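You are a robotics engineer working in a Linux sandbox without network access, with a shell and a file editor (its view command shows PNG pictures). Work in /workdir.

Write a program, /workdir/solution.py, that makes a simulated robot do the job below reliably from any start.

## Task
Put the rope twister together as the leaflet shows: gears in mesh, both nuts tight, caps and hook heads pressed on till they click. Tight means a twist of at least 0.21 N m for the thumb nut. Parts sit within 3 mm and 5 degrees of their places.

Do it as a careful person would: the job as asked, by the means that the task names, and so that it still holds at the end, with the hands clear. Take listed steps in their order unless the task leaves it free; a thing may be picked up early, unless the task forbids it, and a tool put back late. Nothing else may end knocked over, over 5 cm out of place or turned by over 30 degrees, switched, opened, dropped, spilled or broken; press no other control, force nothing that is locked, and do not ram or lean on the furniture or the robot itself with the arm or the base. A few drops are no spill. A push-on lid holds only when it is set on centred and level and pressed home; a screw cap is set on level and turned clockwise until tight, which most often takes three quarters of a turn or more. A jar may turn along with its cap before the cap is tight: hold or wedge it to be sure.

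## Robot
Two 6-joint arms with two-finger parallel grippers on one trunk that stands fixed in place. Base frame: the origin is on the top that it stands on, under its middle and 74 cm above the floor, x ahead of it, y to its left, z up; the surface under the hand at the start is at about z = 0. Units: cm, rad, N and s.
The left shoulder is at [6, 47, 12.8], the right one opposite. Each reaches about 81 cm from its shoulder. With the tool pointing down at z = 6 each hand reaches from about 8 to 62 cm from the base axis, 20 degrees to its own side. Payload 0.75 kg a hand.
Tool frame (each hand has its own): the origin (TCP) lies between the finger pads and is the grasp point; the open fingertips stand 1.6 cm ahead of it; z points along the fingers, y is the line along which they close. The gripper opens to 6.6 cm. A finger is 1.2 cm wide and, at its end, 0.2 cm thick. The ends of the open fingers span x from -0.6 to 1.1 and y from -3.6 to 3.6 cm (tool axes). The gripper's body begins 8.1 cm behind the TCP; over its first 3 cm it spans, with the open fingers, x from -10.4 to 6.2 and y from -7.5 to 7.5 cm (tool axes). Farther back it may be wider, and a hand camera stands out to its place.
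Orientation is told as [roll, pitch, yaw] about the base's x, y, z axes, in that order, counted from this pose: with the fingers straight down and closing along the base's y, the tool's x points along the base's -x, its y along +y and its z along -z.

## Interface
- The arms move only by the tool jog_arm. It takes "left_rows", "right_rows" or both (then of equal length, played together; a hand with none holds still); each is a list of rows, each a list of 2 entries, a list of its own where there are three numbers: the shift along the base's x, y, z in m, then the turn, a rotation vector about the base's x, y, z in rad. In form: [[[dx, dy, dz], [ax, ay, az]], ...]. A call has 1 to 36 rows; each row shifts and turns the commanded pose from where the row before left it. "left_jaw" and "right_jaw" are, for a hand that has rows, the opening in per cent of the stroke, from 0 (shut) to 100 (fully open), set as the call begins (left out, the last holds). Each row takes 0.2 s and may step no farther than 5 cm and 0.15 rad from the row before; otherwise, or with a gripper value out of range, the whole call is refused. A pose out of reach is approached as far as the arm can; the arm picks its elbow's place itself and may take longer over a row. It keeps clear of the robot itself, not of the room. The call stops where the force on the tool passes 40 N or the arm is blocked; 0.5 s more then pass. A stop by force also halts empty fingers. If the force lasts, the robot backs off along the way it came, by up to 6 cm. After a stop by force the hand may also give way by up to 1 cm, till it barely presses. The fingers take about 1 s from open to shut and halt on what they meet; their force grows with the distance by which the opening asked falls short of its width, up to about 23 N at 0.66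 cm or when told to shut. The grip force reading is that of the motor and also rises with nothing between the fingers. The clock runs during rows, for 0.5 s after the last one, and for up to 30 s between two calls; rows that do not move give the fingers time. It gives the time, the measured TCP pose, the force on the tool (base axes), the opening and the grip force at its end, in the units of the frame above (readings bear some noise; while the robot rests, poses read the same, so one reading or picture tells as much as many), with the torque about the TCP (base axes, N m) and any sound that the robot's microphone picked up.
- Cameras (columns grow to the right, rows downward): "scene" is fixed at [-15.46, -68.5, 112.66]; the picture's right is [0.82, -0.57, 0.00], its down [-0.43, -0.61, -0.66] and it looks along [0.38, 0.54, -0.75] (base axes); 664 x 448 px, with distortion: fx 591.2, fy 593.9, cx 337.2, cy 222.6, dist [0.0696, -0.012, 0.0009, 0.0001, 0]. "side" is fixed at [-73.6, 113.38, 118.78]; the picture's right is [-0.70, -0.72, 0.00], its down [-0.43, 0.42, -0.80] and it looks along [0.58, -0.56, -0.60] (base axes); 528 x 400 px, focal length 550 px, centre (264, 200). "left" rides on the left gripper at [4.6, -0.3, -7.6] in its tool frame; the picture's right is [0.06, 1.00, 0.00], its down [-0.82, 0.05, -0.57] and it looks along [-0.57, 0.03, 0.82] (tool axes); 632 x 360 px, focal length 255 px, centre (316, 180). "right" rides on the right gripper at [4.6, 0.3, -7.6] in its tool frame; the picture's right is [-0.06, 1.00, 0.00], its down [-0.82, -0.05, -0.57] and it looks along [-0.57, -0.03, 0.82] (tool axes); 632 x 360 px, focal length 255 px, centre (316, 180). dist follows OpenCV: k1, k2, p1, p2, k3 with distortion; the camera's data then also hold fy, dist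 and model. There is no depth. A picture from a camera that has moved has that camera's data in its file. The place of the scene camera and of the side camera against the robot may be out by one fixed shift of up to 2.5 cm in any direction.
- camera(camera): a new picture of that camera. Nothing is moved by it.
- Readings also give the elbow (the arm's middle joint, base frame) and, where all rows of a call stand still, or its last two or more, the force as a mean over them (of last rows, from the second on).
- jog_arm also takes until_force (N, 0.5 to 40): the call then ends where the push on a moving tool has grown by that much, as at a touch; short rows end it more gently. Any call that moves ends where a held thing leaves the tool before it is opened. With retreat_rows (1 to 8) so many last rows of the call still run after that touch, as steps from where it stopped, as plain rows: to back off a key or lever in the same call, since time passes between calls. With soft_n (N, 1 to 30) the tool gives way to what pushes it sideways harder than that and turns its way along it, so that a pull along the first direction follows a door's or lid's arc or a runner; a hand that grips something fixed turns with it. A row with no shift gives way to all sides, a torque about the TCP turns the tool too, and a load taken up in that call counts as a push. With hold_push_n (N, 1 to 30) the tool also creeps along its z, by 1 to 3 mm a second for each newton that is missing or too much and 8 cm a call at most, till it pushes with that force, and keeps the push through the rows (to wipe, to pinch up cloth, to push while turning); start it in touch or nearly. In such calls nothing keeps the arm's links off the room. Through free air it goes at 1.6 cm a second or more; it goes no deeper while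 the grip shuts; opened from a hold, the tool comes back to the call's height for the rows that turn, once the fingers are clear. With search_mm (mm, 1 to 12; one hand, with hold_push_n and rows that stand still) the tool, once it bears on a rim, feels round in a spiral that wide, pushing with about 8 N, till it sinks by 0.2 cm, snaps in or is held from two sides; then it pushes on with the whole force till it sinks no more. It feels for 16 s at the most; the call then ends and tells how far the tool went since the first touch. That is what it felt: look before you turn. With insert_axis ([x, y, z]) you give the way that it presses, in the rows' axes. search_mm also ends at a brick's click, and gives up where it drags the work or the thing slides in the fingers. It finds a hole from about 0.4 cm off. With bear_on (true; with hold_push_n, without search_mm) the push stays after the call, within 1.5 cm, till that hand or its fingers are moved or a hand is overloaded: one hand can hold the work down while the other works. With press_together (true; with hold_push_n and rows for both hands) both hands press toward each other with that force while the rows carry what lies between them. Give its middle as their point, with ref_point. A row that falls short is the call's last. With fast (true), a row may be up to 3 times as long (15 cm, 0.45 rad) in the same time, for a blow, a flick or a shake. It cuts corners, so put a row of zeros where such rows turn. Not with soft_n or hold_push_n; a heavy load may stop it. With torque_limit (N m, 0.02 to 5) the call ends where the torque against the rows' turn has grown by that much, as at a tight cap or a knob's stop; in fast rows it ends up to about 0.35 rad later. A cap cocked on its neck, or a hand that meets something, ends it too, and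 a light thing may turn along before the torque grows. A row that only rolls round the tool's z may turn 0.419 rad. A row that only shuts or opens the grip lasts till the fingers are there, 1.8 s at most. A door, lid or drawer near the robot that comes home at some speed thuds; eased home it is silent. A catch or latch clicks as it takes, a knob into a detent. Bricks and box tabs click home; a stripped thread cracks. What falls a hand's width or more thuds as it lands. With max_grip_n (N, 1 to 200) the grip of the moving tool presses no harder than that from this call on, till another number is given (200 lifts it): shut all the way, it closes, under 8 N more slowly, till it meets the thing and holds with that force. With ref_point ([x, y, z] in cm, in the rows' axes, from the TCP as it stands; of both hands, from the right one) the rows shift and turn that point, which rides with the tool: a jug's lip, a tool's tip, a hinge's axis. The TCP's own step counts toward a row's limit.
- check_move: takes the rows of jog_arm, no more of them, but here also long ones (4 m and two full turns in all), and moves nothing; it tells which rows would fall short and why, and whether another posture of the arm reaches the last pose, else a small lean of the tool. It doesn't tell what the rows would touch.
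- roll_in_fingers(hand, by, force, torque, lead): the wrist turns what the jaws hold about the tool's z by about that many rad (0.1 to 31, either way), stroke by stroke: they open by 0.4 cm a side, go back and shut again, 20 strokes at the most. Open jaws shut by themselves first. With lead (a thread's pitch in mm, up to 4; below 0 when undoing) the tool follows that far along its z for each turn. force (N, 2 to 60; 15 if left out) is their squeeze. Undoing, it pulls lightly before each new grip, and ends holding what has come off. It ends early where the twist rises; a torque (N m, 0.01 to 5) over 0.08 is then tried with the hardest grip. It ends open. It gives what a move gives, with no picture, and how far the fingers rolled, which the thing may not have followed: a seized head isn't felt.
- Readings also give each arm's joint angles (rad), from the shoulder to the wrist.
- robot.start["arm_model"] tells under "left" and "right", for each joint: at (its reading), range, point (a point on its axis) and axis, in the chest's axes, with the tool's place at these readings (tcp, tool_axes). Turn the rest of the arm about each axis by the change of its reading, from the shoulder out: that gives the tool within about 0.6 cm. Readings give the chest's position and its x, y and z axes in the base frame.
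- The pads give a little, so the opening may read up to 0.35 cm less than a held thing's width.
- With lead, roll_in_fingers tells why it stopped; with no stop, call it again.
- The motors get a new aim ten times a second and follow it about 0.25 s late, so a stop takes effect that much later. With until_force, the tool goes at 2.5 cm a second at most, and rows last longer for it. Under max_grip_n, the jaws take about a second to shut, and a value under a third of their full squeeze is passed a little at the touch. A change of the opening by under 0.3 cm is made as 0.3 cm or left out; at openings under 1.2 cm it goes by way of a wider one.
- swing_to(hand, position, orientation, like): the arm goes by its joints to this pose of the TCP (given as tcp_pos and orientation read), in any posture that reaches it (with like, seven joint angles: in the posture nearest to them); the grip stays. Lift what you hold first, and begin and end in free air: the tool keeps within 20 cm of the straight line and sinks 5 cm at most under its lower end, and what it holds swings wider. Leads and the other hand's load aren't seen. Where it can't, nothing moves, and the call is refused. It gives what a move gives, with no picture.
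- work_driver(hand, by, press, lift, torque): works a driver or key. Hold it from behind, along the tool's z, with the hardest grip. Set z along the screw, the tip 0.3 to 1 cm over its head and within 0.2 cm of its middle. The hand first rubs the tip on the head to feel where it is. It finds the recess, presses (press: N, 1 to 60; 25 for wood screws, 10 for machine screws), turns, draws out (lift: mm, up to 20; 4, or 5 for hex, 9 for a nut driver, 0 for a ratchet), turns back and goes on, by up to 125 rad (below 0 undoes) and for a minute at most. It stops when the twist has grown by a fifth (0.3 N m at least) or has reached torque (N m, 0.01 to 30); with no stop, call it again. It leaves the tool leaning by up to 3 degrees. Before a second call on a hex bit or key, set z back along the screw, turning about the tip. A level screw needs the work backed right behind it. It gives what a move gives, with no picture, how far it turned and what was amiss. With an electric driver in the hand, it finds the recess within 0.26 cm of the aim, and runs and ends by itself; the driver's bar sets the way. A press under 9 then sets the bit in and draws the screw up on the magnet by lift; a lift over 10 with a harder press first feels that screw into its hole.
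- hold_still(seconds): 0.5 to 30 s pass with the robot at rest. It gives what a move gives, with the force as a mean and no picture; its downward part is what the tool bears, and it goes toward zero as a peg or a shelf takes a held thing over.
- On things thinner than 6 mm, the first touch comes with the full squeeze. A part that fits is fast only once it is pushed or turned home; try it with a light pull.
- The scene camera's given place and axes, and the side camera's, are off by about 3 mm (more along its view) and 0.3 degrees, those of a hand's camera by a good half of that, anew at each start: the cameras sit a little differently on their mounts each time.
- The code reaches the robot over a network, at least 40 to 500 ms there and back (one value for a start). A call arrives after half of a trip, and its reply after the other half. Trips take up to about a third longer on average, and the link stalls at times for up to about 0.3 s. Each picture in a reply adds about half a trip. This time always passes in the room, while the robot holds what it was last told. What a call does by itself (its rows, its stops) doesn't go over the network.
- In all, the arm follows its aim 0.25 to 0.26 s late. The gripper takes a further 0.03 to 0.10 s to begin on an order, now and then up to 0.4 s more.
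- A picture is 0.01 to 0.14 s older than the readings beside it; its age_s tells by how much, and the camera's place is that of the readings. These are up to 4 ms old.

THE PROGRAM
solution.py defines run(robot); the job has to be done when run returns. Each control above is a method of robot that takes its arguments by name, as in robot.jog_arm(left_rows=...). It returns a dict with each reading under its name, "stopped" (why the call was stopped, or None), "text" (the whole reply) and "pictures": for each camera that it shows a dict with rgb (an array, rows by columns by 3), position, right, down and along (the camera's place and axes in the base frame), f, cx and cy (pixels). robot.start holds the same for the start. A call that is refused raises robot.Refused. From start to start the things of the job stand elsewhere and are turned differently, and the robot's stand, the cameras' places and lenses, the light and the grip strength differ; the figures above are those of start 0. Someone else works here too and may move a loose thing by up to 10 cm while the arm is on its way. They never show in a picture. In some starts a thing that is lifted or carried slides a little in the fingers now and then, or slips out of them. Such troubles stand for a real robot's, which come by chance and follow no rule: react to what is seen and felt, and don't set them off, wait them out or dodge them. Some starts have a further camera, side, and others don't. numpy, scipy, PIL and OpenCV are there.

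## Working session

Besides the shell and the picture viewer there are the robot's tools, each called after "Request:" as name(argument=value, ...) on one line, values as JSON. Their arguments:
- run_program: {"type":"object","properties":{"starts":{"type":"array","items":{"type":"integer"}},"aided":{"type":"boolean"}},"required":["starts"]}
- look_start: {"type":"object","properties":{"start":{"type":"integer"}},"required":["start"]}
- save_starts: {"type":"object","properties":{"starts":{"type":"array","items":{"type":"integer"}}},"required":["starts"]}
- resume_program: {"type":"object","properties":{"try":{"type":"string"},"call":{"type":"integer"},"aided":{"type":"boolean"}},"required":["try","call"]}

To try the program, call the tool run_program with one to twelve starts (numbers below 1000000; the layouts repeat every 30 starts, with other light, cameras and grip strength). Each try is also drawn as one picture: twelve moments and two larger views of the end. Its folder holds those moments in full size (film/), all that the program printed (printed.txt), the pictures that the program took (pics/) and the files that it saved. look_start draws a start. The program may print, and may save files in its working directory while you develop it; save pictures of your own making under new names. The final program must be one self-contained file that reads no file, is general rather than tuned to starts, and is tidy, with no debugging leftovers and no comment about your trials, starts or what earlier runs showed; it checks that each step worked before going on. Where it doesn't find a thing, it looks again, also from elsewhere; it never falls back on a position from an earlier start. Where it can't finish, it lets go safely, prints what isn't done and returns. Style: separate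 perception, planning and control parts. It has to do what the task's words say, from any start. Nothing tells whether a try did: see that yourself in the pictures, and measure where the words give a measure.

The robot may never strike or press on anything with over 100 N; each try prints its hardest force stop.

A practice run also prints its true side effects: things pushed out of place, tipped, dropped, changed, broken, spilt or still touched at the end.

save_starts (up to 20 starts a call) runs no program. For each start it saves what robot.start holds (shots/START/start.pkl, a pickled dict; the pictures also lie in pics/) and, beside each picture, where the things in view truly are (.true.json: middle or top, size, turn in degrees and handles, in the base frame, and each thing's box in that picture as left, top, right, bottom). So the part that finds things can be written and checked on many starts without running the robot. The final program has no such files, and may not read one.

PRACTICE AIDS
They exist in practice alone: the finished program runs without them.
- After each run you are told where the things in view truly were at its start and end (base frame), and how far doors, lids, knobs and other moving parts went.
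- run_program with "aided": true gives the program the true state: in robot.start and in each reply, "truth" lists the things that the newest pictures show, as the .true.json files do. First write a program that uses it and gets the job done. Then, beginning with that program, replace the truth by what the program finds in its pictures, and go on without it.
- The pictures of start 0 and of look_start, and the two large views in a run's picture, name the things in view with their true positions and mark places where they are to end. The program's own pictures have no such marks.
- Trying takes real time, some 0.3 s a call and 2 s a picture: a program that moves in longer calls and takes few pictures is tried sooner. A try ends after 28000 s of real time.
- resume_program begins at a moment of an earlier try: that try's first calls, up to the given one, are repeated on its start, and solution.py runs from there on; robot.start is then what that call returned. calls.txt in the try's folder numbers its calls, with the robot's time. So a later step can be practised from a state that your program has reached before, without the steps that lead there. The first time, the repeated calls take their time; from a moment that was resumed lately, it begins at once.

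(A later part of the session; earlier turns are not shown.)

```bash
cd /workdir && cat src/c_edges.py src/d_arm_model.py
```

```text
# ======================================================================================
# Perception: pictures and edge fitting
# ======================================================================================

NOMINAL_MOUNT = {"left": nudge([4.66, -0.275, -7.593, -0.4901, -0.4619, 1.4597]),
                 "right": nudge([4.645, 0.28, -7.62, -0.4687, -0.4981, 1.5744])}
FINGER_EDGES = np.array([[[0.60, -0.007, 1.625], [-0.05, -0.007, 1.625]],
                         [[-0.24, 0.012, 1.445], [-2.18, 0.555, -3.887]],
                         [[0.824, 0.243, 1.543], [1.424, 1.543, -1.436]]])
FINGER_HULLS = (np.array([[1.0, 0, 1.63], [-0.17, 0, 1.63], [-2.9, 0.76, -5.9], [-2.9, 9, -5.9], [1.85, 2.45, -3.5]]),
                np.array([[2.93, 0.6, -4.69], [2.93, 9, -4.69], [-2.9, 9, -5.9], [-2.9, 0.76, -5.9]]))
PIXEL_NOISE = 0.45


def on_fingers(points, opening):
    """Points of one shut finger, placed on both fingers at an opening."""
    return [(points + [0, opening / 2, 0]) * [1, side, 1] for side in (-1, 1)]


class Picture:
    """A hand camera's picture with its lens and the readings that go with it."""

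    def __init__(self, data, opening):
        self.rgb, self.opening = data["rgb"], opening
        self.given_lens = self.lens = np.array([data["f"], data["cx"] - 0.5, data["cy"] - 0.5, 0.0])
        axes = Rotation.from_matrix(np.array([data["right"], data["down"], data["along"]]).T).as_matrix()
        self.given_pose = self.pose = pose(axes, data["position"])
        self.open = np.ones(self.rgb.shape[:2], bool)

    @property
    @lru_cache(maxsize=4)
    def smooth(self):
        return cv2.GaussianBlur(self.rgb.astype(np.float32), (0, 0), 0.6)

    def project(self, points, lens=None):
        """The pixels of points given in the camera's frame."""
        focal, cx, cy, bend = self.lens if lens is None else lens
        flat = points[:, :2] / np.maximum(points[:, 2:], 0.3)
        spread = np.minimum(np.sum(flat * flat, axis=1, keepdims=True), 3)
        return focal * flat * (1 + bend * spread) + (cx, cy)

    def pixels(self, points):
        return self.project(apply(inverse(self.pose), points))

    def on_level(self, pixels, height):
        """Where the rays through the pixels meet a level plane."""
        flat = (np.asarray(pixels, float) - self.lens[1:3]) / self.lens[0]
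        flat = flat / (1 + self.lens[3] * np.sum(flat * flat, axis=1, keepdims=True))
        rays = np.c_[flat, np.ones(len(flat))] @ self.pose[:3, :3].T
        return self.pose[:3, 3] + rays * (height - self.pose[2, 3]) / np.minimum(rays[:, 2:], -1e-3)

    def cover_fingers(self, mount):
        mask = np.zeros(self.open.shape, np.uint8)
        for hull in FINGER_HULLS:
            for points in on_fingers(hull, self.opening):
                cv2.fillPoly(mask, [np.rint(self.project(apply(inverse(mount), points))).astype(np.int32)], 1)
        self.open = cv2.dilate(mask, cv2.getStructuringElement(cv2.MORPH_ELLIPSE, (7, 7))) == 0

    def shows(self, pixels, border=3):
        rows, columns = self.open.shape
        inside = np.all((pixels >= border) & (pixels <= (columns - 1 - border, rows - 1 - border)), axis=1)
        index = np.rint(np.clip(pixels, 0, (columns - 1, rows - 1))).astype(int)
        return inside & self.open[index[:, 1], index[:, 0]]

    def quality(self, points):
        """How well the picture shows each point: 1 from near and steeply above, 0 if not at all."""
        seen_from, ray = apply(inverse(self.pose), points), self.pose[:3, 3] - points
        distance = np.linalg.norm(ray, axis=1)
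        shown = self.shows(self.project(seen_from)) & (seen_from[:, 2] > 3)
        return shown * np.clip((ray[:, 2] / distance - 0.5) / 0.3, 0, 1) * np.minimum(25 / distance, 1) ** 3

    def sample(self, pixels, image=None):
        grid = pixels.astype(np.float32)
        return cv2.remap(self.smooth if image is None else image, grid[..., 0], grid[..., 1],
                         cv2.INTER_CUBIC, borderMode=cv2.BORDER_REPLICATE)

    def edge_maps(self, corner, size):
        """For each of eight directions, how much each pixel of a window looks like an edge across it."""
        def window(image):
            shift = np.array([[1, 0, -corner[0]], [0, 1, -corner[1]]], float)
            return cv2.warpAffine(image, shift, [int(n) for n in size], flags=cv2.INTER_NEAREST)
        shown = cv2.erode(window(self.open.astype(np.uint8)), np.ones((3, 3), np.uint8))
        dx, dy = (cv2.Sobel(window(self.smooth), cv2.CV_32F, *order, scale=1 / 8) for order in ((1, 0), (0, 1)))
        xx, xy, yy = (np.einsum("ijk,ijk->ij", a, b) for a, b in ((dx, dx), (dx, dy), (dy, dy)))
        slopes = [np.sqrt(np.maximum(c * c * xx + 2 * c * s * xy + s * s * yy, 0))
                  for c, s in polar(1.0, np.arange(8) * np.pi / 8).tolist()]
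        maps = [np.maximum(slopes[k] - slopes[k - 4] - 1.5, 0) for k in range(8)]
        return np.stack([m / (m + 8) * shown for m in maps])

    def find_edges(self, pixels, normals, reach):
        """The offset and the strength of the most likely colour edge along each normal."""
        steps = np.arange(-reach - 1, reach + 1.01, 0.5)
        line = pixels[:, None] + steps[:, None] * normals[:, None]
        along = np.c_[-normals[:, 1], normals[:, 0]][:, None]
        profile = sum(self.sample(line + k * along) for k in (-0.8, 0, 0.8)) / 3
        slope = np.linalg.norm(profile[:, 2:] - profile[:, :-2], axis=2)
        before, here, after = slope[:, :-2], slope[:, 1:-1], slope[:, 2:]
        merit = np.where((here >= before) & (here > after), here * np.exp(-0.75 * (steps[2:-2] / reach) ** 2), 0)
        best = np.arange(len(pixels)), merit.argmax(axis=1)
        bend = np.minimum(before[best] - 2 * here[best] + after[best], -1e-6)
        offset = steps[2:-2][best[1]] + 0.5 * np.clip(0.5 * (before[best] - after[best]) / bend, -0.5, 0.5)
        return offset, np.where(merit[best] > 0, here[best], 0)


@dataclass
class Matches:
    """Model edge points and the picture's edges that were found near them."""
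    points: np.ndarray
    pixels: np.ndarray
    normals: np.ndarray
    weights: np.ndarray
    feature: np.ndarray
    expected: np.ndarray

    def misfit(self, picture, to_camera, lens=None):
        return np.sum((picture.project(apply(to_camera, self.points), lens) - self.pixels) * self.normals, axis=1)


def visible_edges(picture, shape, to_camera, blockers=()):
    """Points, pixels, normals, feature numbers and scale (pixels per cm) of a shape's edges in view.

    Blockers are pairs of a shape and its pose in the camera's frame."""
    points, tangents, feature = shape.edges(inverse(to_camera)[:3, 3])
    seen_from = apply(to_camera, points)
    pixels = picture.project(seen_from)
    keep = picture.shows(pixels) & (seen_from[:, 2] > 2)
    for other, placed in blockers:
        local = inverse(placed)
        keep[keep] = ~other.hides(apply(local, seen_from[keep]), local[:3, 3], 0.09)
    points, pixels = points[keep], pixels[keep]
    run = (picture.project(apply(to_camera, points + 0.01 * tangents[keep])) - pixels) / 0.01
    return points, pixels, unit(np.c_[run[:, 1], -run[:, 0]]), feature[keep], np.linalg.norm(run, axis=1)


def match(picture, shape, to_camera, reach, blockers=()):
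    points, pixels, normals, feature, scale = visible_edges(picture, shape, to_camera, blockers)
    expected = np.minimum(scale / 14, 1)
    if not len(points):
        return Matches(points, pixels, normals, expected, feature, expected)
    offset, strength = picture.find_edges(pixels, normals, reach)
    weights = expected * np.clip((strength - 3) / 9, 0, 1)
    return Matches(points, pixels + offset[:, None] * normals, normals, weights, feature, expected)


def direction_of(normals):
    return np.rint(np.arctan2(normals[:, 1], normals[:, 0]) / (np.pi / 8)).astype(int) % 8


def spread_out(maps, slack):
    return np.array([cv2.blur(cv2.dilate(m, np.ones((2 * slack + 1,) * 2, np.uint8)), (3, 3)) for m in maps])


def sweep(picture, shape, poses, reach, slack=1, blockers=()):
    """Slides each trial pose (in the camera's frame) over the picture by up to reach pixels.

    Returns the scores and the slid poses, best first. Slack is the misfit in pixels that goes unpunished."""
    views = [(to_camera, *visible_edges(picture, shape, to_camera, blockers)) for to_camera in poses]
    views = [view for view in views if len(view[1]) >= 8]
    if not views:
        return []
    cells = np.rint(np.vstack([view[2] for view in views])).astype(int)
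    corner = cells.min(axis=0) - reach - slack - 2
    maps = spread_out(picture.edge_maps(corner, cells.max(axis=0) + reach + slack + 3 - corner), slack)
    shifts = grid(*[np.arange(-(reach // slack), reach // slack + 1) * slack] * 2)
    trials = []
    for to_camera, points, pixels, normals, _, scale in views:
        weights = np.minimum(scale / 14, 1)
        cell = np.rint(pixels).astype(int) - corner
        index = np.ravel_multi_index((direction_of(normals), cell[:, 1], cell[:, 0]), maps.shape)
        scores = maps.ravel()[index + (shifts @ (1, maps.shape[2]))[:, None]] @ weights / (weights.sum() + 5)
        middle = apply(to_camera, points).mean(axis=0)
        aim = middle / middle[2] + np.r_[shifts[scores.argmax()] / picture.lens[0], 0]
        trials.append((float(scores.max()), pose(turn(np.cross(unit(middle), unit(aim))), np.zeros(3)) @ to_camera))
    return sorted(trials, key=lambda trial: -trial[0])


@dataclass
class Fit:
    """The outcome of an edge fit; support is the share of the expected edges that were found."""
    x: np.ndarray
    information: np.ndarray
    support: float
    amount: float
    matches: list


def fit_edges(views, start, spread, reaches, centre=None):
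    """Finds the parameters that lay shapes over their pictures.

    A view is (picture, shape, placing, blockers); placing maps the parameters to the shape's
    pose in the camera's frame. The parameters are drawn to the centre (zero) within their spread."""
    x = np.array(start, float)
    centre = np.zeros(len(x)) if centre is None else centre
    prior = np.diag(np.asarray(spread, float) ** -2)
    for reach in reaches:
        found = [match(picture, shape, placing(x), reach, blockers) for picture, shape, placing, blockers in views]
        weights = np.concatenate([m.weights for m in found])

        def misfit(values):
            return np.concatenate([m.misfit(view[0], view[2](values)) for m, view in zip(found, views)])
        errors, slopes = jacobian(misfit, x)
        step, scale = np.zeros(len(x)), max(reach / 4, PIXEL_NOISE)
        for widening in (3, 1.5, 1, 1, 1):
            trust = weights / (1 + ((errors + slopes @ step) / (scale * widening)) ** 2) / scale ** 2
            information = slopes.T @ (slopes * trust[:, None])
            step = -np.linalg.solve(information + prior, slopes.T @ (trust * errors) + prior @ (x - centre))
        x = x + step
    amount = float(np.sum(weights * (np.abs(errors + slopes @ step) < 1)))
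    return Fit(x, information, amount / max(sum(m.expected.sum() for m in found), 1e-6), amount, found)


class Fingers:
    """The straight edges of both fingers at an opening, as a shape for the edge fit."""

    def __init__(self, opening):
        share = [np.linspace(0, 1, count)[:, None] for count in (8, 36, 24)]
        points = np.vstack([a + s * (b - a) for (a, b), s in zip(FINGER_EDGES, share)])
        tangents = np.vstack([np.tile(unit(b - a), (len(s), 1)) for (a, b), s in zip(FINGER_EDGES, share)])
        self.points = np.vstack(on_fingers(points, opening))
        self.tangents = np.vstack(on_fingers(tangents, 0))

    def edges(self, eye):
        return self.points, self.tangents, np.zeros(len(self.points), int)


# ======================================================================================
# Perception: where the hands truly are
# ======================================================================================

class Chain:
    """An arm's nominal kinematics, in the terms of its motor readings."""

    UPRIGHT, FOLDED = 1.375, 3.337

    def __init__(self, start, hand):
        model = start["arm_model"][hand]
        self.used = [i for i, axis in enumerate(model["axis"]) if any(axis)]
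        chest = pose(np.array(start["chest axes"]).T, start["chest position"])
        self.zero = np.array(model["at"])[self.used]
        self.limits = np.array(model["range"])[self.used]
        self.points = apply(chest, np.array(model["point"])[self.used])
        self.axes = unit(np.array(model["axis"])[self.used] @ chest[:3, :3].T)
        self.end = chest @ pose(Rotation.from_matrix(np.array(model["tool_axes"]).T).as_matrix(), model["tcp"])
        self.shoulder = self.points[1]
        self.upper_arm, self.forearm = norm(self.points[2] - self.points[1]), norm(self.points[4] - self.points[2])
        self.hand_length = norm(self.end[:3, 3] - self.points[4])

    def links(self, joints):
        """The tool's pose, and a point on each joint's axis with its direction."""
        rotation, shift = np.eye(3), np.zeros(3)
        points, axes = np.empty((6, 3)), np.empty((6, 3))
        for i, angle in enumerate(joints - self.zero):
            points[i], axes[i] = rotation @ self.points[i] + shift, rotation @ self.axes[i]
            rotation = rotation @ turn(self.axes[i] * angle)
            shift = points[i] - rotation @ self.points[i]
        return pose(rotation, shift) @ self.end, points, axes

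    def tool(self, joints):
        return self.links(joints)[0]

    def motion(self, joints):
        """The tool's shift and turn per unit turn of each joint."""
        tool, points, axes = self.links(joints)
        return np.vstack([np.cross(axes, tool[:3, 3] - points).T, axes.T])

    def solve(self, goal, joints, forward=None):
        """The joints near the given ones that put the tool at the goal, or None."""
        joints = np.array(joints, float)
        for _ in range(40):
            error = difference(goal, (forward or self.tool)(joints))
            if np.abs(error * (1, 1, 1, 20, 20, 20)).max() < 1e-3:
                return joints
            step = np.linalg.lstsq(self.motion(joints), error, rcond=1e-4)[0]
            joints += step * min(1, 0.4 / np.abs(step).max())
        return None

    def allowed(self, joints, margin):
        inside = (joints > self.limits[:, 0] + margin) & (joints < self.limits[:, 1] - margin)
        return joints if inside.all() else None

    def wrist(self, goal):
        return goal[:3, 3] - self.hand_length * goal[:3, 2] - self.shoulder

    def stretch(self, goal):
        """The share of its full length to which the arm has to stretch for a goal."""
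        return norm(self.wrist(goal)) / (self.upper_arm + self.forearm)

    def posture(self, goal):
        """The joints that put the tool at the goal with the elbow up, or None."""
        wrist = self.wrist(goal)
        if self.stretch(goal) > 0.992:
            return None
        spans = self.upper_arm, self.forearm, norm(wrist)
        elbow = np.arccos(np.clip((spans[0] ** 2 + spans[1] ** 2 - spans[2] ** 2) / (2 * spans[0] * spans[1]), -1, 1))
        rise = np.arctan2(wrist[2], norm(wrist[:2])) + np.arcsin(spans[1] * np.sin(elbow) / spans[2])
        heading = np.sign(self.axes[0, 2]) * np.arctan2(wrist[1], wrist[0])
        joints = np.array([heading, self.UPRIGHT - rise, self.FOLDED - elbow, 0, 0, 0])
        straight, _, axes = self.links(joints)
        bend = np.cross(axes[4], straight[:3, 2])
        along, down, aside = np.array([straight[:3, 2], bend, np.cross(axes[3], bend)]) @ goal[:3, 2]
        joints[3:5] = np.arctan2(aside, down), np.arctan2(np.hypot(aside, down), along)
        unrolled, _, axes = self.links(joints)
        joints[5] = turn_vector(goal[:3, :3] @ unrolled[:3, :3].T) @ axes[5]
        return joints

    def read(self, reply, hand):
        """The joints that agree best with the read joints and the read tool pose."""
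        joints = np.array(reply[hand + "_joint angles"])[self.used]
        told = pose(Rotation.from_euler("xyz", reply[hand + "_orientation"]).as_matrix() @ FINGERS_DOWN,
                    reply[hand + "_tcp_pos"])
        trust = np.repeat([100, 2000], 3)
        rows = np.vstack([self.motion(joints) * trust[:, None], 1600 * np.eye(6)])
        errors = np.r_[difference(told, self.tool(joints)) * trust, np.zeros(6)]
        return joints + np.linalg.lstsq(rows, errors, rcond=None)[0]

    def loads(self, joints):
        """The weight's torque on each joint, roughly, and that of a weight on the camera's side."""
        tool, points, axes = self.links(joints)
        centres = np.vstack([points[0], (points[1:5] + points[2:6]) / 2, tool[:3, 3] - 13 * tool[:3, 2]])
        masses = np.array([0, 0.8, 0.9, 0.5, 0.3, 0.6])
        borne = np.cumsum(masses[::-1])[::-1]
        levers = np.cumsum((masses[:, None] * centres)[::-1], axis=0)[::-1] - borne[:, None] * points
        return (0.1 * (axes[:, 1] * levers[:, 0] - axes[:, 0] * levers[:, 1]),
                axes[:, 1] * tool[0, 0] - axes[:, 0] * tool[1, 0])


class Calibration:
    """Maps an arm's motor readings to the true pose of its tool and its camera."""

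    OFFSETS, SAG, SIDE_SAG, GAIN, STAND, MOUNT = (slice(6 * i, 6 * i + 6) for i in range(6))
    LENS = slice(36, 40)
    SPREAD = np.r_[0.002, 0.015, 0.02, 0.06, 0.02, 0.03, np.full(6, 0.003), np.full(6, 0.002), np.full(6, 0.005),
                   3, 3, 0.15, 0.004, 0.004, 0.1, 0.03, 0.03, 0.05, 0.002, 0.002, 0.002, 1.5, 0.7, 0.7, 0.003]
    SCATTER = np.r_[0.015, 0.015, 0.015, 0.001, 0.001, 0.001]
    BATCH = 7

    def __init__(self, chain, hand):
        self.chain, self.hand, self.foot = chain, hand, upright(*chain.shoulder[:2])
        self.expected = np.zeros(len(self.SPREAD))
        self.x = self.expected.copy()
        self.information = np.diag(self.SPREAD ** -2)
        self.sightings, self.count = [], 0

    def mount(self, x=None):
        return NOMINAL_MOUNT[self.hand] @ nudge((self.x if x is None else x)[self.MOUNT])

    def tool(self, joints, x=None, loads=None):
        x = self.x if x is None else x
        weight, side = self.chain.loads(joints) if loads is None else loads
        bent = (joints + x[self.OFFSETS] + x[self.SAG] * weight + x[self.SIDE_SAG] * side
                + x[self.GAIN] * (joints - self.chain.zero))
        return self.stand(x) @ self.chain.tool(bent)

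    def stand(self, x=None):
        """The move from where the arm is meant to stand to where it does."""
        return self.foot @ nudge((self.x if x is None else x)[self.STAND]) @ inverse(self.foot)

    def footing(self):
        return (self.stand() @ self.foot)[:2, 3]

    def anchor(self):
        """Moves the frame so that this arm's foot stands where it is meant to. Returns that move."""
        stand = nudge(self.x[self.STAND])
        back = inverse(upright(*stand[:2, 3], 0, yaw_of(stand)))
        change = difference(back @ stand, np.eye(4)) - self.x[self.STAND]
        self.x[self.STAND] += change
        self.expected[self.STAND] += change
        move = self.foot @ back @ inverse(self.foot)
        self.sightings = [(joints, loads, move @ seen, *rest) for joints, loads, seen, *rest in self.sightings]
        return move

    def stretch(self, goal):
        return self.chain.stretch(inverse(self.stand()) @ goal)

    def rough_solve(self, goal):
        """About the joints that put the true tool at the goal, or None if they are near their limits."""
        joints = self.chain.posture(inverse(self.stand()) @ goal)
        return None if joints is None else self.chain.allowed(joints - self.x[self.OFFSETS], 0.2)

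    def solve(self, goal):
        """The joints, with the elbow up and within their limits, that put the true tool at the goal, or None."""
        joints = self.chain.posture(inverse(self.stand()) @ goal)
        joints = None if joints is None else self.chain.solve(goal, joints, self.tool)
        return None if joints is None else self.chain.allowed(joints, 0.04)

    def locate(self, picture):
        """Gives a picture the pose, lens and finger mask that this calibration predicts."""
        picture.pose = self.tool(picture.joints) @ self.mount()
        picture.lens = picture.given_lens + self.x[self.LENS]
        picture.cover_fingers(self.mount())

    def learn_mount(self, pictures):
        """Finds the camera's seat on the hand from the fingers' edges."""
        views = [(p, Fingers(p.opening), lambda x: inverse(NOMINAL_MOUNT[self.hand] @ nudge(x)), ()) for p in pictures]
        for picture in pictures:
            picture.open = np.ones_like(picture.open)
        fit = fit_edges(views, np.zeros(6), (0.17, 0.17, 0.25, 0.003, 0.003, 0.003), (16, 12, 8, 4, 2, 1.5))
        self.expected[self.MOUNT] = self.x[self.MOUNT] = fit.x
        return fit.support > 0.6

    def add_sighting(self, picture, matches, base, to_camera):
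        """Learns from what a picture of the base says about the camera's pose and lens."""
        errors, slopes = jacobian(
            lambda v: matches.misfit(picture, nudge(v) @ to_camera, picture.lens + v[6:]), np.zeros(10))
        root = np.sqrt(matches.weights / (1 + (errors / PIXEL_NOISE) ** 2)) / (3 * PIXEL_NOISE)
        square = np.linalg.qr(np.c_[slopes, errors] * root[:, None], mode="r")[:10]
        blur = square[:, :6] * self.SCATTER
        square = np.linalg.solve(np.linalg.cholesky(np.eye(10) + blur @ blur.T), square)
        self.sightings.append((picture.joints, self.chain.loads(picture.joints), base @ inverse(to_camera),
                               picture.lens - picture.given_lens, square))
        self.count += 1
        for _ in range(2):
            information = self.refit()
        if self.count >= self.BATCH:
            self.expected, self.information, self.sightings = self.x.copy(), information, []

    def refit(self):
        """One step of the fit to the open sightings; the older ones are summed up in the expectation."""
        def misfit(x):
            mount, rows = self.mount(x), []
            for joints, loads, seen, lens, square in self.sightings:
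                change = inverse(self.tool(joints, x, loads) @ mount) @ seen
                rows.append(square @ np.r_[change[:3, 3], cv2.Rodrigues(change[:3, :3])[0].ravel(),
                                           x[self.LENS] - lens, 1])
            return np.concatenate(rows)
        errors, slopes = jacobian(misfit, self.x, 1e-4)
        trust = np.repeat(1 / (1 + np.sum(errors.reshape(-1, 10) ** 2, axis=1) / 60), 10)
        information = slopes.T @ (slopes * trust[:, None]) + self.information
        self.x = self.x - np.linalg.solve(
            information, slopes.T @ (trust * errors) + self.information @ (self.x - self.expected))
        return information
```

```bash
cd /workdir && cat src/e_bench.py src/f_parts.py src/g_watch.py src/g_xstray.py
```

```text
# ======================================================================================
# Perception: the base and the parts
# ======================================================================================

class Bench:
    """What is known of the table: the base, the loose parts and those that are fitted."""

    def __init__(self):
        self.base = self.leaflet = self.table = self.feet = self.backdrop = None
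        self.loose, self.fitted = [], []
        self.ground, self.bare = np.zeros(TableMap.SIZE), np.zeros(TableMap.SIZE, bool)

    def fitted_one(self, kind):
        return next(thing for thing in self.fitted if thing.kind is kind)

    def missing(self):
        """How many parts of each kind are neither fitted nor known to lie on the table."""
        known = [thing.kind for thing in self.loose + self.fitted]
        return Counter({kind: kind.count for kind in KINDS}) - Counter(known)

    def take_stock(self, pictures, feet):
        """Finds the loose parts and the obstacles anew."""
        self.table, self.feet, self.loose = TableMap(pictures, self.base), feet, []
        if self.leaflet is None:
            self.leaflet = self.table.find_leaflet()
        self.loose = find_parts(pictures, self.table, self, self.missing())
        self.map_ground()

    def map_ground(self):
        """Notes the heights of all that is no part: the robot, the leaflet and whatever else lies about."""
        def within(centre, radius):
            return np.linalg.norm(TableMap.XY - centre, axis=-1) < radius
        parts = np.any([within(thing.middle[:2], thing.kind.shape.radius + 1.8) for thing in self.loose] + [
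            TableMap.inside(self.base, BASE_OUTLINE[0] - 1.8, BASE_OUTLINE[2] + 1.8)], axis=0)
        odd = self.table.odd * ~parts
        if self.backdrop is None:
            self.backdrop = cv2.dilate(odd, np.ones((5, 5))) > 0.35
        layers = [2.5 * cv2.morphologyEx((odd > 0.7).astype(np.uint8), cv2.MORPH_OPEN, np.ones((5, 5)))]
        layers += [height * within(np.mean(self.feet, axis=0) - TRUNK_SETBACK, radius) for radius, height in TRUNK]
        layers += [height * within(foot, radius) for foot in self.feet for radius, height in ARM_FOOT]
        if self.leaflet is not None:
            depth = (TableMap.XY - self.leaflet[:2, 3]) @ self.leaflet[:2, 0]
            under = TableMap.inside(self.leaflet, (0, -LEAFLET_WIDTH / 2), (LEAFLET_DEPTH, LEAFLET_WIDTH / 2))
            layers.append(under * np.minimum(2 * np.ceil(LEAFLET_SLOPE * depth / 2), LEAFLET_HEIGHT))
        self.ground = np.max(layers, axis=0)
        self.bare = (self.table.seen > 0.3) & (self.ground == 0)

    def accounts_for(self, xy):
        return any(thing.covers(xy, 1.5) for thing in self.loose)

    def strange_spots(self):
        """Where the table shows something that is no known part; what was not there at first comes first."""
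        spots = [xy for xy in self.table.spots(0, 1) if self.is_free(xy) and not self.accounts_for(xy)]
        return sorted(spots, key=lambda xy: self.backdrop[TableMap.cells(xy)])

    def is_free(self, xy):
        """Whether a spot lies on this job's stretch of the table and not under the leaflet."""
        if self.leaflet is None or abs(xy[1] - self.base[1, 3]) > WORK_SPAN:
            return abs(xy[1] - self.base[1, 3]) <= WORK_SPAN
        depth, aside, _ = apply(inverse(self.leaflet), [*xy, 0])
        return depth < 0 or abs(aside) > LEAFLET_WIDTH / 2

    def blockers(self, picture, apart=None, base=True):
        to_camera = inverse(picture.pose)
        found = [(thing.kind.shape, to_camera @ thing.pose) for thing in self.fitted if thing is not apart]
        return found + [(BASE, to_camera @ self.base)] * base

    def find_base(self, calibration, picture):
        """Searches a picture from straight above for the base."""
        middle = picture.on_level([picture.lens[1:3] - (0, 50)], BASE_TOP)[0]
        trials = [inverse(picture.pose) @ upright(*middle, yaw) @ upright(-2, 0)
                  for yaw in np.radians(np.arange(0, 360, 5))]
        fits = []
        for _, rough in sweep(picture, BASE, trials, 120, 4)[:6]:
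            trials = [rough @ upright(0, 0, z, yaw) for z in (-1.5, 0, 1.5) for yaw in (-0.04, 0, 0.04)]
            fits.append(fit_base(picture, sweep(picture, BASE, trials, 8, 2)[0][1], 1.5, ()))
        fit, to_camera = max(fits, key=lambda found: found[0].support)
        if fit.support < 0.6:
            return False
        seen = picture.pose @ to_camera
        self.base = upright(*seen[:2, 3], BASE_TOP, yaw_of(seen))
        calibration.add_sighting(picture, fit.matches[0], self.base, to_camera)
        return True

    def sight_base(self, calibration, picture, held=()):
        """Corrects a picture's pose, and the calibration, by the base if the picture shows it."""
        to_camera = inverse(picture.pose) @ self.base
        blockers = self.blockers(picture, base=False) + list(held)
        if calibration.count < 4:
            trials = [to_camera @ upright(0, 0, z, yaw) for z in (-1, 0, 1) for yaw in np.linspace(-0.12, 0.12, 9)]
            found, doubt = sweep(picture, BASE, trials, 40 + 30 * (calibration.count == 0), 2, blockers), 1.0
        else:
            found, doubt = sweep(picture, BASE, [to_camera], 6, 1, blockers), 0.15
        if not found:
            return False
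        fit, to_camera = fit_base(picture, found[0][1], doubt, blockers)
        if fit.support < 0.55 or fit.amount < 40:
            return False
        calibration.add_sighting(picture, fit.matches[0], self.base, to_camera)
        calibration.locate(picture)
        return True


def fit_base(picture, to_camera, doubt, blockers):
    reaches = (8, 6, 4, 3, 2, 1.5) if doubt > 0.5 else (3, 2, 1.5, 1.5)
    fit = fit_edges([(picture, BASE, lambda x: nudge(x) @ to_camera, blockers)], np.zeros(6),
                    np.repeat([doubt, doubt / 20], 3), reaches)
    return fit, nudge(fit.x) @ to_camera


def yaw_trials(kind):
    if not kind.period:
        return [0.0]
    return np.arange(0, kind.period, 0.2 / kind.shape.radius)


def fit_pose(kind, pictures, guess, spread, reaches, blockers=lambda picture: ()):
    """Refines a part's pose; the spread is that of its shift and its turn."""
    views = [(p, kind.shape, lambda x, eye=inverse(p.pose): eye @ nudged(guess, x), blockers(p)) for p in pictures]
    fit = fit_edges(views, np.zeros(6), spread, reaches)
    return fit, nudged(guess, fit.x)


def search_near(kind, picture, guess, reach, yaws, blockers=lambda picture: ()):
    """The best fit of a part that has the guess's height and tilt and is up to reach cm from it, or None."""
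    scale = picture.lens[0] / norm(picture.pose[:3, 3] - guess[:3, 3])
    trials = [inverse(picture.pose) @ guess @ upright(0, 0, 0, yaw) for yaw in yaws]
    found = sweep(picture, kind.shape, trials, int(reach * scale) + 1, 1 + (reach * scale > 25), blockers(picture))
    fits = []
    for score, to_camera in found[:3]:
        if score < 0.93 * found[0][0]:
            break
        seen = picture.pose @ to_camera
        foot = picture.on_level(picture.pixels([seen[:3, 3]]), guess[2, 3])[0]
        moved = pose(guess[:3, :3] @ turn(UP * yaw_of(inverse(guess) @ seen)), foot)
        fits.append(fit_pose(kind, [picture], moved, (0.5, 0.5, 0.12, 0.004, 0.004, 0.15), (4, 3, 2, 1.5, 1.5),
                             blockers))
    return max(fits, key=lambda found: found[0].support, default=None)


class TableMap:
    """How little each spot of the table looks like bare table, as voted by several pictures."""

    CELL, CORNER, SIZE = 0.25, np.array([-6.0, -36.0]), (312, 384)
    XY = CORNER + CELL * np.moveaxis(np.indices(SIZE), 0, -1)

    def __init__(self, pictures, base):
        self.on_base = self.inside(base, BASE_OUTLINE[0] - 0.3, BASE_OUTLINE[2] + 0.3)
        votes, self.seen = np.zeros(self.SIZE), np.zeros(self.SIZE)
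        for picture in pictures:
            odd, weight = self.vote(picture)
            votes, self.seen = votes + odd * weight, self.seen + weight
        self.odd = (votes / (self.seen + 0.02)).astype(np.float32)

    @classmethod
    def inside(cls, frame, low, high):
        """Which cells lie in a rectangle that is given in a frame."""
        local = (cls.XY - frame[:2, 3]) @ frame[:2, :2]
        return np.all((local > low) & (local < high), axis=-1)

    @classmethod
    def cells(cls, xy):
        index = np.rint(np.clip((xy - cls.CORNER) / cls.CELL, 0, np.array(cls.SIZE) - 1)).astype(int)
        return index[..., 0], index[..., 1]

    def vote(self, picture):
        points = np.c_[self.XY.reshape(-1, 2), np.full(self.on_base.size, 0.6)]
        weight = picture.quality(points).reshape(self.SIZE)
        if np.sum(weight[~self.on_base] > 0.1) < 100:
            return 0.0, 0.0
        pixels = picture.pixels(points).reshape(*self.SIZE, 2)
        colour = np.log(picture.smooth + 15)
        light = colour.mean(axis=2)
        chroma = picture.sample(pixels, colour - light[..., None])
        chroma -= np.median(chroma[(weight > 0.1) & ~self.on_base], axis=0)
        levels = np.clip((light - 2.7) * 87, 0, 255).astype(np.uint8)
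        contrast = cv2.morphologyEx(cv2.absdiff(levels, cv2.medianBlur(levels, 51)), cv2.MORPH_CLOSE, np.ones((5, 5)))
        odd = np.maximum(np.linalg.norm(chroma, axis=2) / 0.1, picture.sample(pixels, contrast) / 10) - 0.45
        return np.clip(odd, 0, 1), weight

    def contrast(self, within, around):
        """By how much the cells under one mask stand out from those under another, at each cell."""
        kernel = (within / within.sum() - around / around.sum()).astype(np.float32)
        return cv2.filter2D(self.odd, -1, kernel, borderType=cv2.BORDER_CONSTANT)

    def spots(self, inner, outer):
        """The middles of whatever looks like a ring or disc with these radii, clearest first."""
        span = int((outer + 2.2) / self.CELL)
        radius = self.CELL * np.hypot(*np.mgrid[-span:span + 1, -span:span + 1])
        around = (radius > outer + 1.0) & (radius < outer + 2.0) | (radius < inner - 0.8)
        score = self.contrast((radius >= inner) & (radius <= outer), around)
        peaks = (score >= cv2.dilate(score, np.ones((span + 1,) * 2, np.uint8))) & (score > 0.3) & ~self.on_base
        return self.XY[peaks][np.argsort(-score[peaks])]

    def find_leaflet(self):
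        """The frame at the middle of the leaflet's foot, with x pointing into it, or None."""
        span = int((LEAFLET_WIDTH / 2 + 4) / self.CELL)
        offsets = self.CELL * np.moveaxis(np.mgrid[-span:span + 1, -span:span + 1], 0, -1)
        found = []
        for yaw in np.linspace(-0.15, 0.15, 11):
            depth, aside = np.moveaxis(offsets @ turn(UP * yaw)[:2, :2], -1, 0)
            beyond = np.maximum(-depth, np.abs(aside) - LEAFLET_WIDTH / 2)
            near = depth < 6
            score = self.contrast(near & (beyond < 0.3) & (beyond > -0.7), near & (beyond > 1.2) & (beyond < 2.5))
            score[self.on_base] = 0
            found.append((score.max(), upright(*self.XY.reshape(-1, 2)[score.argmax()], 0, yaw)))
        score, frame = max(found, key=lambda trial: trial[0])
        return frame if score > 0.45 else None


SIZE_CLASSES = (((3.7, 6.7), (HORSESHOE,)),
                ((0.0, 3.4), (CENTRE_GEAR, CRANK_GEAR)),
                ((0.0, 1.0), (SMALL_GEAR, NUT, HOOK, SPACER, CAP)))


def best_views(pictures, xy, radius, count):
    """The pictures that show most of a disc on the table best."""
    rim = np.c_[xy + polar(radius, np.arange(12) * np.pi / 6), np.ones(12)]
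    qualities = [picture.quality(rim) for picture in pictures]
    merits = [q.mean() * np.mean(q > 0) ** 3 * (np.mean(q > 0) > 0.45) for q in qualities]
    return [pictures[i] for i in np.argsort(merits)[::-1][:count] if merits[i] > 0.02]


def has_tone(kind, picture, placed):
    """Whether the top of a part that stands there has its kind's colour."""
    angles = np.arange(16) * np.pi / 8
    top, table = (np.median(np.log(np.maximum(picture.sample(picture.pixels(apply(
        placed, np.c_[polar(radius, angles), np.full(16, z)]))[None])[0], 0) + 15), axis=0)
        for radius, z in ((0.36 * kind.width, kind.shape.height), (kind.shape.radius + 1.2, 0)))
    change = top - table
    return all(low < value < high for value, (low, high) in zip((change.mean(), change[0] - change[2]), kind.tone))


def recognise(kinds, views, xy, blockers):
    """The score and the thing that explain best what stands near a spot."""
    def scored(kind, picture, guess, reach, yaws):
        found = search_near(kind, picture, guess, reach, yaws, blockers)
        if found is None:
            return 0.0, guess
        return found[0].support - 0.25 * (not has_tone(kind, picture, found[1])), found[1]

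    first = [(*scored(kind, views[0], upright(*xy), 1.4, yaw_trials(kind)), kind) for kind in kinds]
    results = []
    for score, placed, kind in sorted(first, key=lambda trial: -trial[0])[:2]:
        standing = upright(*placed[:2, 3], 0, yaw_of(placed))
        others = [scored(kind, view, standing, 0.5, [0.0])[0] for view in views[1:] if score > 0.35]
        results.append((np.mean([score, max(others, default=score - 0.05)]), Thing(kind, standing)))
    return max(results, key=lambda result: result[0])


def find_parts(pictures, table, bench, wanted):
    """The parts that the pictures show standing on the table, as many of each kind as are wanted at most."""
    found = []
    for (inner, outer), kinds in SIZE_CLASSES:
        for xy in table.spots(inner, outer):
            sure = [thing.kind for score, thing in found if score > 0.8]
            if all(sure.count(kind) >= wanted[kind] for kind in kinds):
                break
            views = best_views(pictures, xy, outer + 0.6, 3)
            if views and bench.is_free(xy) and not any(thing.covers(xy, 0.6) for _, thing in found):
                score, thing = recognise(kinds, views, xy, bench.blockers)
                if score > 0.66 and not any(other.covers(thing.xy, 0.6) for _, other in found):
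                    found.append((score, thing))
    found.sort(key=lambda result: -result[0])
    return [thing for kind in KINDS for thing in [thing for _, thing in found if thing.kind is kind][:wanted[kind]]]


def turned_like(kind, placed, other):
    """Of the poses in which a part looks the same, the one that is turned most like another."""
    change = yaw_of(inverse(placed) @ other)
    return placed @ upright(0, 0, 0, change - (wrap(change, kind.period) if kind.period else 0))


def find_again(thing, picture, reach, blockers):
    """Updates the pose of a part that lies about where it lay. Returns whether it is there."""
    yaws = yaw_trials(thing.kind) if reach > 1 else [0.0]
    found = search_near(thing.kind, picture, thing.pose, reach, yaws, blockers)
    if found is None or found[0].support < (0.6 if reach > 1 else 0.5 if thing.stands else 0.35):
        return False
    thing.pose = turned_like(thing.kind, found[1], thing.pose)
    return True


def pinched(thing, tool, picture):
    """The pose of a part that the fingers have just closed on, and so pushed to their middle."""
    kind = thing.kind
    aside = apply(inverse(tool) @ thing.pose, [*kind.grip[:2], kind.end / 2])[1] * tool[:2, 1]
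    yaws = yaw_trials(kind) if kind is NUT else [0]
    guesses = [upright(*-aside) @ thing.pose @ upright(0, 0, 0, yaw) for yaw in yaws]
    fits = [fit_pose(kind, [picture], guess, (0.2, 0.2, 0.03, 0.003, 0.003, 0.06), (6, 4, 3, 2, 1.5, 1.5))
            for guess in guesses]
    return max(fits, key=lambda found: found[0].support)[1]


class Load:
    """A part in the fingers, with its pose in the tool's frame.

    Only changes in how it looks are believed, so that flaws of its model cancel."""

    GIVE = np.array([0.2, 0.03, 0.2, 0.015, 0.06, 0.04])
    CHANCE_EDGES = 8

    def __init__(self, kind, width, held, picture, mount):
        self.kind, self.width, self.pose, self.mount = kind, width, held, mount
        self.amount, self.look = self.fit(picture, held, (6, 4, 3, 2, 1.5, 1.5))

    @property
    def precarious(self):
        """Whether the part has slid so far that the fingertips hold it by its very end."""
        left = self.kind.end - apply(inverse(self.pose), GRIP_CENTRE)[2]
        return tilt_of(-self.pose) < 0.85 and left < 0.42 * (self.kind.end - self.kind.grip[2])

    @staticmethod
    def moved(held, step):
        """A pose after a shift and a turn about the place where the fingers pinch."""
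        pinch = upright(*(GRIP_CENTRE - UP * 0.5))
        return pinch @ nudge(step) @ inverse(pinch) @ held

    def fit(self, picture, held, reaches):
        view = picture, self.kind.shape, lambda x: inverse(self.mount) @ self.moved(held, x), ()
        fit = fit_edges([view], np.zeros(6), self.GIVE, reaches)
        return fit.amount, self.moved(held, fit.x)

    def search(self, picture):
        """Fits from the likeliest of the poses to which the part may have slid, swung and spun."""
        spins, grip = wrap(np.array(yaw_trials(self.kind)), self.kind.period or 1), upright(*self.kind.grip)
        spun = [self.look @ grip @ upright(0, 0, 0, spin) @ inverse(grip) for spin in spins[np.abs(spins) < 0.65]]
        trials = [inverse(self.mount) @ self.moved(held, [0, 0, slide, 0, pivot, 0]) for held in spun
                  for slide in np.arange(-0.4, 1.7, 0.4) for pivot in np.linspace(-0.45, 0.45, 7)]
        return [self.fit(picture, self.mount @ to_camera, (6, 4, 3, 2, 1.5, 1.5))
                for _, to_camera in sweep(picture, self.kind.shape, trials, 14, 2)[:12]]

    def follow(self, picture):
        """Updates the pose from a new picture. Returns whether the part is still to be seen."""
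        amount, look = self.fit(picture, self.look, (4, 3, 2, 1.5, 1.5))
        if amount < 0.72 * self.amount:
            better = [trial for trial in self.search(picture) if trial[0] > 1.15 * amount + self.CHANCE_EDGES]
            amount, look = max(better, default=(amount, look), key=lambda trial: trial[0] * (
                1 - 0.3 * norm(difference(trial[1], self.look) * (0.2, 1, 0.2, 2, 1, 0.5))))
        if amount < 0.68 * self.amount - self.CHANCE_EDGES:
            return False
        self.pose, self.look = look @ inverse(self.look) @ self.pose, look
        return True


def follow_turn(gear, picture, load, bench):
    """Updates the yaw of a fitted gear."""
    def blockers(view):
        return bench.blockers(view, gear) + [(load.kind.shape, inverse(load.mount) @ load.pose)]
    fits = [fit_pose(gear.kind, [picture], gear.pose @ upright(0, 0, 0, share * gear.kind.period),
                     (0.03, 0.03, 0.03, 0.003, 0.003, 0.05), (3, 2, 1.5), blockers) for share in (0, -0.25, 0.25, 0.5)]
    fit, seen = max(fits, key=lambda found: found[0].support)
    if fit.support > 0.6 and fit.amount > 25:
        gear.pose = upright(*gear.pose[:3, 3], yaw_of(seen))


def sees_from_above(arm, kind, placed):
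    """Whether a hand is close above a part's grip, where its camera has the part in view."""
    x, y, z = apply(inverse(arm.tool), apply(placed, [0, 0, kind.grip[2]]))
    return np.hypot(x, y) < 1 + norm(kind.grip[:2]) and 5 < z < 12 and arm.opening > kind.width - 0.6


def find_on_pin(kind, picture, lowest, span, blockers):
    """The pose of a part that sits on a pin, up to span above its lowest place there, or None."""
    trials = [inverse(picture.pose) @ raised(lowest, height) @ upright(0, 0, 0, yaw)
              for height in np.arange(0, span + 0.3, 0.3) for yaw in yaw_trials(kind)]
    fits = []
    for _, to_camera in sweep(picture, kind.shape, trials, 2, 1, blockers(picture))[:4]:
        seen = picture.pose @ to_camera
        guess = upright(*lowest[:2, 3], seen[2, 3], yaw_of(seen))
        fits.append(fit_pose(kind, [picture], guess, (0.02, 0.02, 0.3, 0.01, 0.01, 0.1), (3, 2, 1.5, 1.5), blockers))
    fit, seen = max(fits, key=lambda found: found[0].support, default=(None, None))
    return seen if fit is not None and fit.support > 0.55 else None


def shows_on_pin(kind, pictures, lowest, span, blockers):
    return sum(find_on_pin(kind, picture, lowest, span, blockers) is not None for picture in pictures) >= 2


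def knocked_gears(pictures, bench):
    """The small gears that are no longer on their short pins; under the horseshoe plate they cannot leave them."""
    if any(thing.kind is HORSESHOE for thing in bench.fitted):
        return []
    return [gear for gear in bench.fitted if gear.kind is SMALL_GEAR
            and not shows_on_pin(SMALL_GEAR, pictures, gear.pose, 0, lambda picture: bench.blockers(picture, gear))]


def loop_yaw(picture, head):
    """The yaw of the loop on a hook head that stands at a pose."""
    trials = [inverse(picture.pose) @ head @ upright(0, 0, 0, yaw) for yaw in np.arange(16) * np.pi / 16]
    return yaw_of(picture.pose @ sweep(picture, Wire(), trials, 3)[0][1])


def flipped(shape, placed):
    return placed @ pose(np.diag([1.0, -1.0, -1.0]), 2 * shape.middle)


class StraySearch:
    """Finds a part that has fallen, in any posture, by the edges that the known things do not explain."""

    SAMPLES, CANDIDATES, REACH = 70, 10, 2.75

    def __init__(self, pictures, bench):
        self.pictures, self.bench = pictures, bench
        fresh = [self.unexplained(picture) for picture in pictures]
        self.maps = {slack: [spread_out(maps, slack) for maps in fresh] for slack in (1, 3)}

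    def known(self, picture):
        loose = [(thing.kind.shape, inverse(picture.pose) @ thing.pose) for thing in self.bench.loose]
        return self.bench.blockers(picture) + loose

    def unexplained(self, picture):
        maps, known = picture.edge_maps((0, 0), picture.open.shape[::-1]), self.known(picture)
        explained = np.zeros(maps.shape, np.uint8)
        for i, (shape, to_camera) in enumerate(known):
            _, pixels, normals, _, _ = visible_edges(picture, shape, to_camera, known[:i] + known[i + 1:])
            columns, rows = np.rint(pixels).astype(int).T
            explained[(direction_of(normals) + np.arange(-2, 3)[:, None]) % 8, rows, columns] = 1
        return maps * [cv2.dilate(mask, np.ones((5, 5), np.uint8)) == 0 for mask in explained]

    def slide(self, shape, placed, offsets, slack):
        """The best score of a pose that is moved by each of the offsets, and the moved pose."""
        total, centres = 0.0, apply(placed, shape.middle) + np.vstack([np.zeros(3), offsets])
        for picture, maps in zip(self.pictures, self.maps[slack]):
            to_camera, seen_from = inverse(picture.pose) @ placed, apply(inverse(picture.pose), centres)
            points, tangents, _ = shape.edges(inverse(to_camera)[:3, 3])
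            chosen = slice(None, None, len(points) // self.SAMPLES + 1)
            pixels, ahead = (picture.project(apply(to_camera, (points + k * tangents)[chosen])) for k in (0, 0.01))
            middles, scales = picture.project(seen_from), seen_from[0, 2] / np.maximum(seen_from[1:, 2:], 3)
            columns, rows = (np.clip(middles[1:, k, None] + 0.5 + scales * (pixels[:, k] - middles[0, k]), 0, size - 1)
                             .astype(int) for k, size in enumerate(maps.shape[:0:-1]))
            total += maps[direction_of((ahead - pixels)[:, ::-1] * (1, -1)), rows, columns].mean(axis=1)
        return total.max() / len(self.pictures), upright(*offsets[total.argmax()]) @ placed

    def rough(self, shape, spots, heights):
        """The likeliest poses near the spots, with the shape's lowest point at one of the heights."""
        offsets, found = grid(*[np.linspace(-self.REACH, self.REACH, 12)] * 2, heights - heights.mean()), []
        for i, tilt in enumerate(np.arccos(np.linspace(1, -1, int(150 + 40 * shape.radius)))):
            placed = shape.grounded(turn([*polar(tilt, 2.4 * i), 0]))
            found += [self.slide(shape, upright(*spot, heights.mean()) @ placed, offsets, 3) for spot in spots]
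        likeliest = []
        for _, placed in sorted(found, key=lambda trial: -trial[0]):
            if len(likeliest) < self.CANDIDATES and all(
                    norm(apply(placed - other, shape.middle)) > 1 or abs(placed[:3, 2] @ other[:3, 2]) < 0.9
                    for other in likeliest):
                likeliest.append(placed)
        return likeliest

    def refine(self, kind, placed):
        """The best fit near a rough pose: its weight of evidence, how sure it is, and the pose."""
        for reach, slack, reaches in ((0.6, 3, (6, 5, 4)), (0.5, 1, (5, 4, 3, 2)), (0.25, 1, (3, 2, 1.5, 1.5))):
            offsets = grid(*[np.linspace(-reach, reach, 5)] * 3)
            trials = [self.slide(kind.shape, placed @ upright(0, 0, 0, yaw), offsets, slack)
                      for yaw in yaw_trials(kind)]
            fit, placed = fit_pose(kind, self.pictures, max(trials, key=lambda trial: trial[0])[1],
                                   np.repeat([0.4, 0.2], 3), reaches, self.known)
        sureness = fit.support * self.slide(kind.shape, placed, np.zeros((1, 3)), 1)[0]
        return sureness * np.sqrt(fit.amount), sureness, placed

    def find(self, kind, spots, heights):
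        """The weight of evidence for the likeliest part of a kind near the spots, its sureness, and the part."""
        figure, shape, known = kind.figure, kind.figure.shape, self.bench.loose + self.bench.fitted
        fits = [self.refine(figure, placed) for placed in self.rough(shape, spots, heights)]
        fits.append(self.refine(figure, flipped(shape, max(fits, key=lambda fit: fit[0])[2])))
        evidence, sureness, placed = max(fits, key=lambda fit: fit[0] * (not Thing(kind, fit[2]).is_among(known)))
        if kind in (SPACER, HORSESHOE) and placed[2, 2] < 0:
            placed = flipped(shape, placed)
        if Thing(kind, placed).stands:
            placed = upright(*placed[:2, 3], 0, yaw_of(placed))
        return evidence, sureness, Thing(kind, placed)

    @staticmethod
    def likeliest(finds, least):
        return max([(0, 0, None)] + [find for find in finds if find[1] > least], key=lambda find: find[0])[2]

    def on_table(self, xy):
        """The missing part that lies on the table at a spot, or None."""
        finds = []
        for kind in self.bench.missing():
            steps = np.arange(np.ceil(kind.shape.radius / self.REACH))
            finds.append(self.find(kind, xy + 2 * self.REACH * (grid(steps, steps) - steps.mean()), np.zeros(1)))
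        return self.likeliest(finds, 0.36)

    def on_base(self):
        """A missing part that lies on the base, or None."""
        spots = apply(self.bench.base, grid([-6, 0, 6, 11], [-5.5, 0, 5.5], [0]))[:, :2]
        return self.likeliest([self.find(kind, spots, np.arange(1.3, 7, 0.5)) for kind in self.bench.missing()], 0.2)
```

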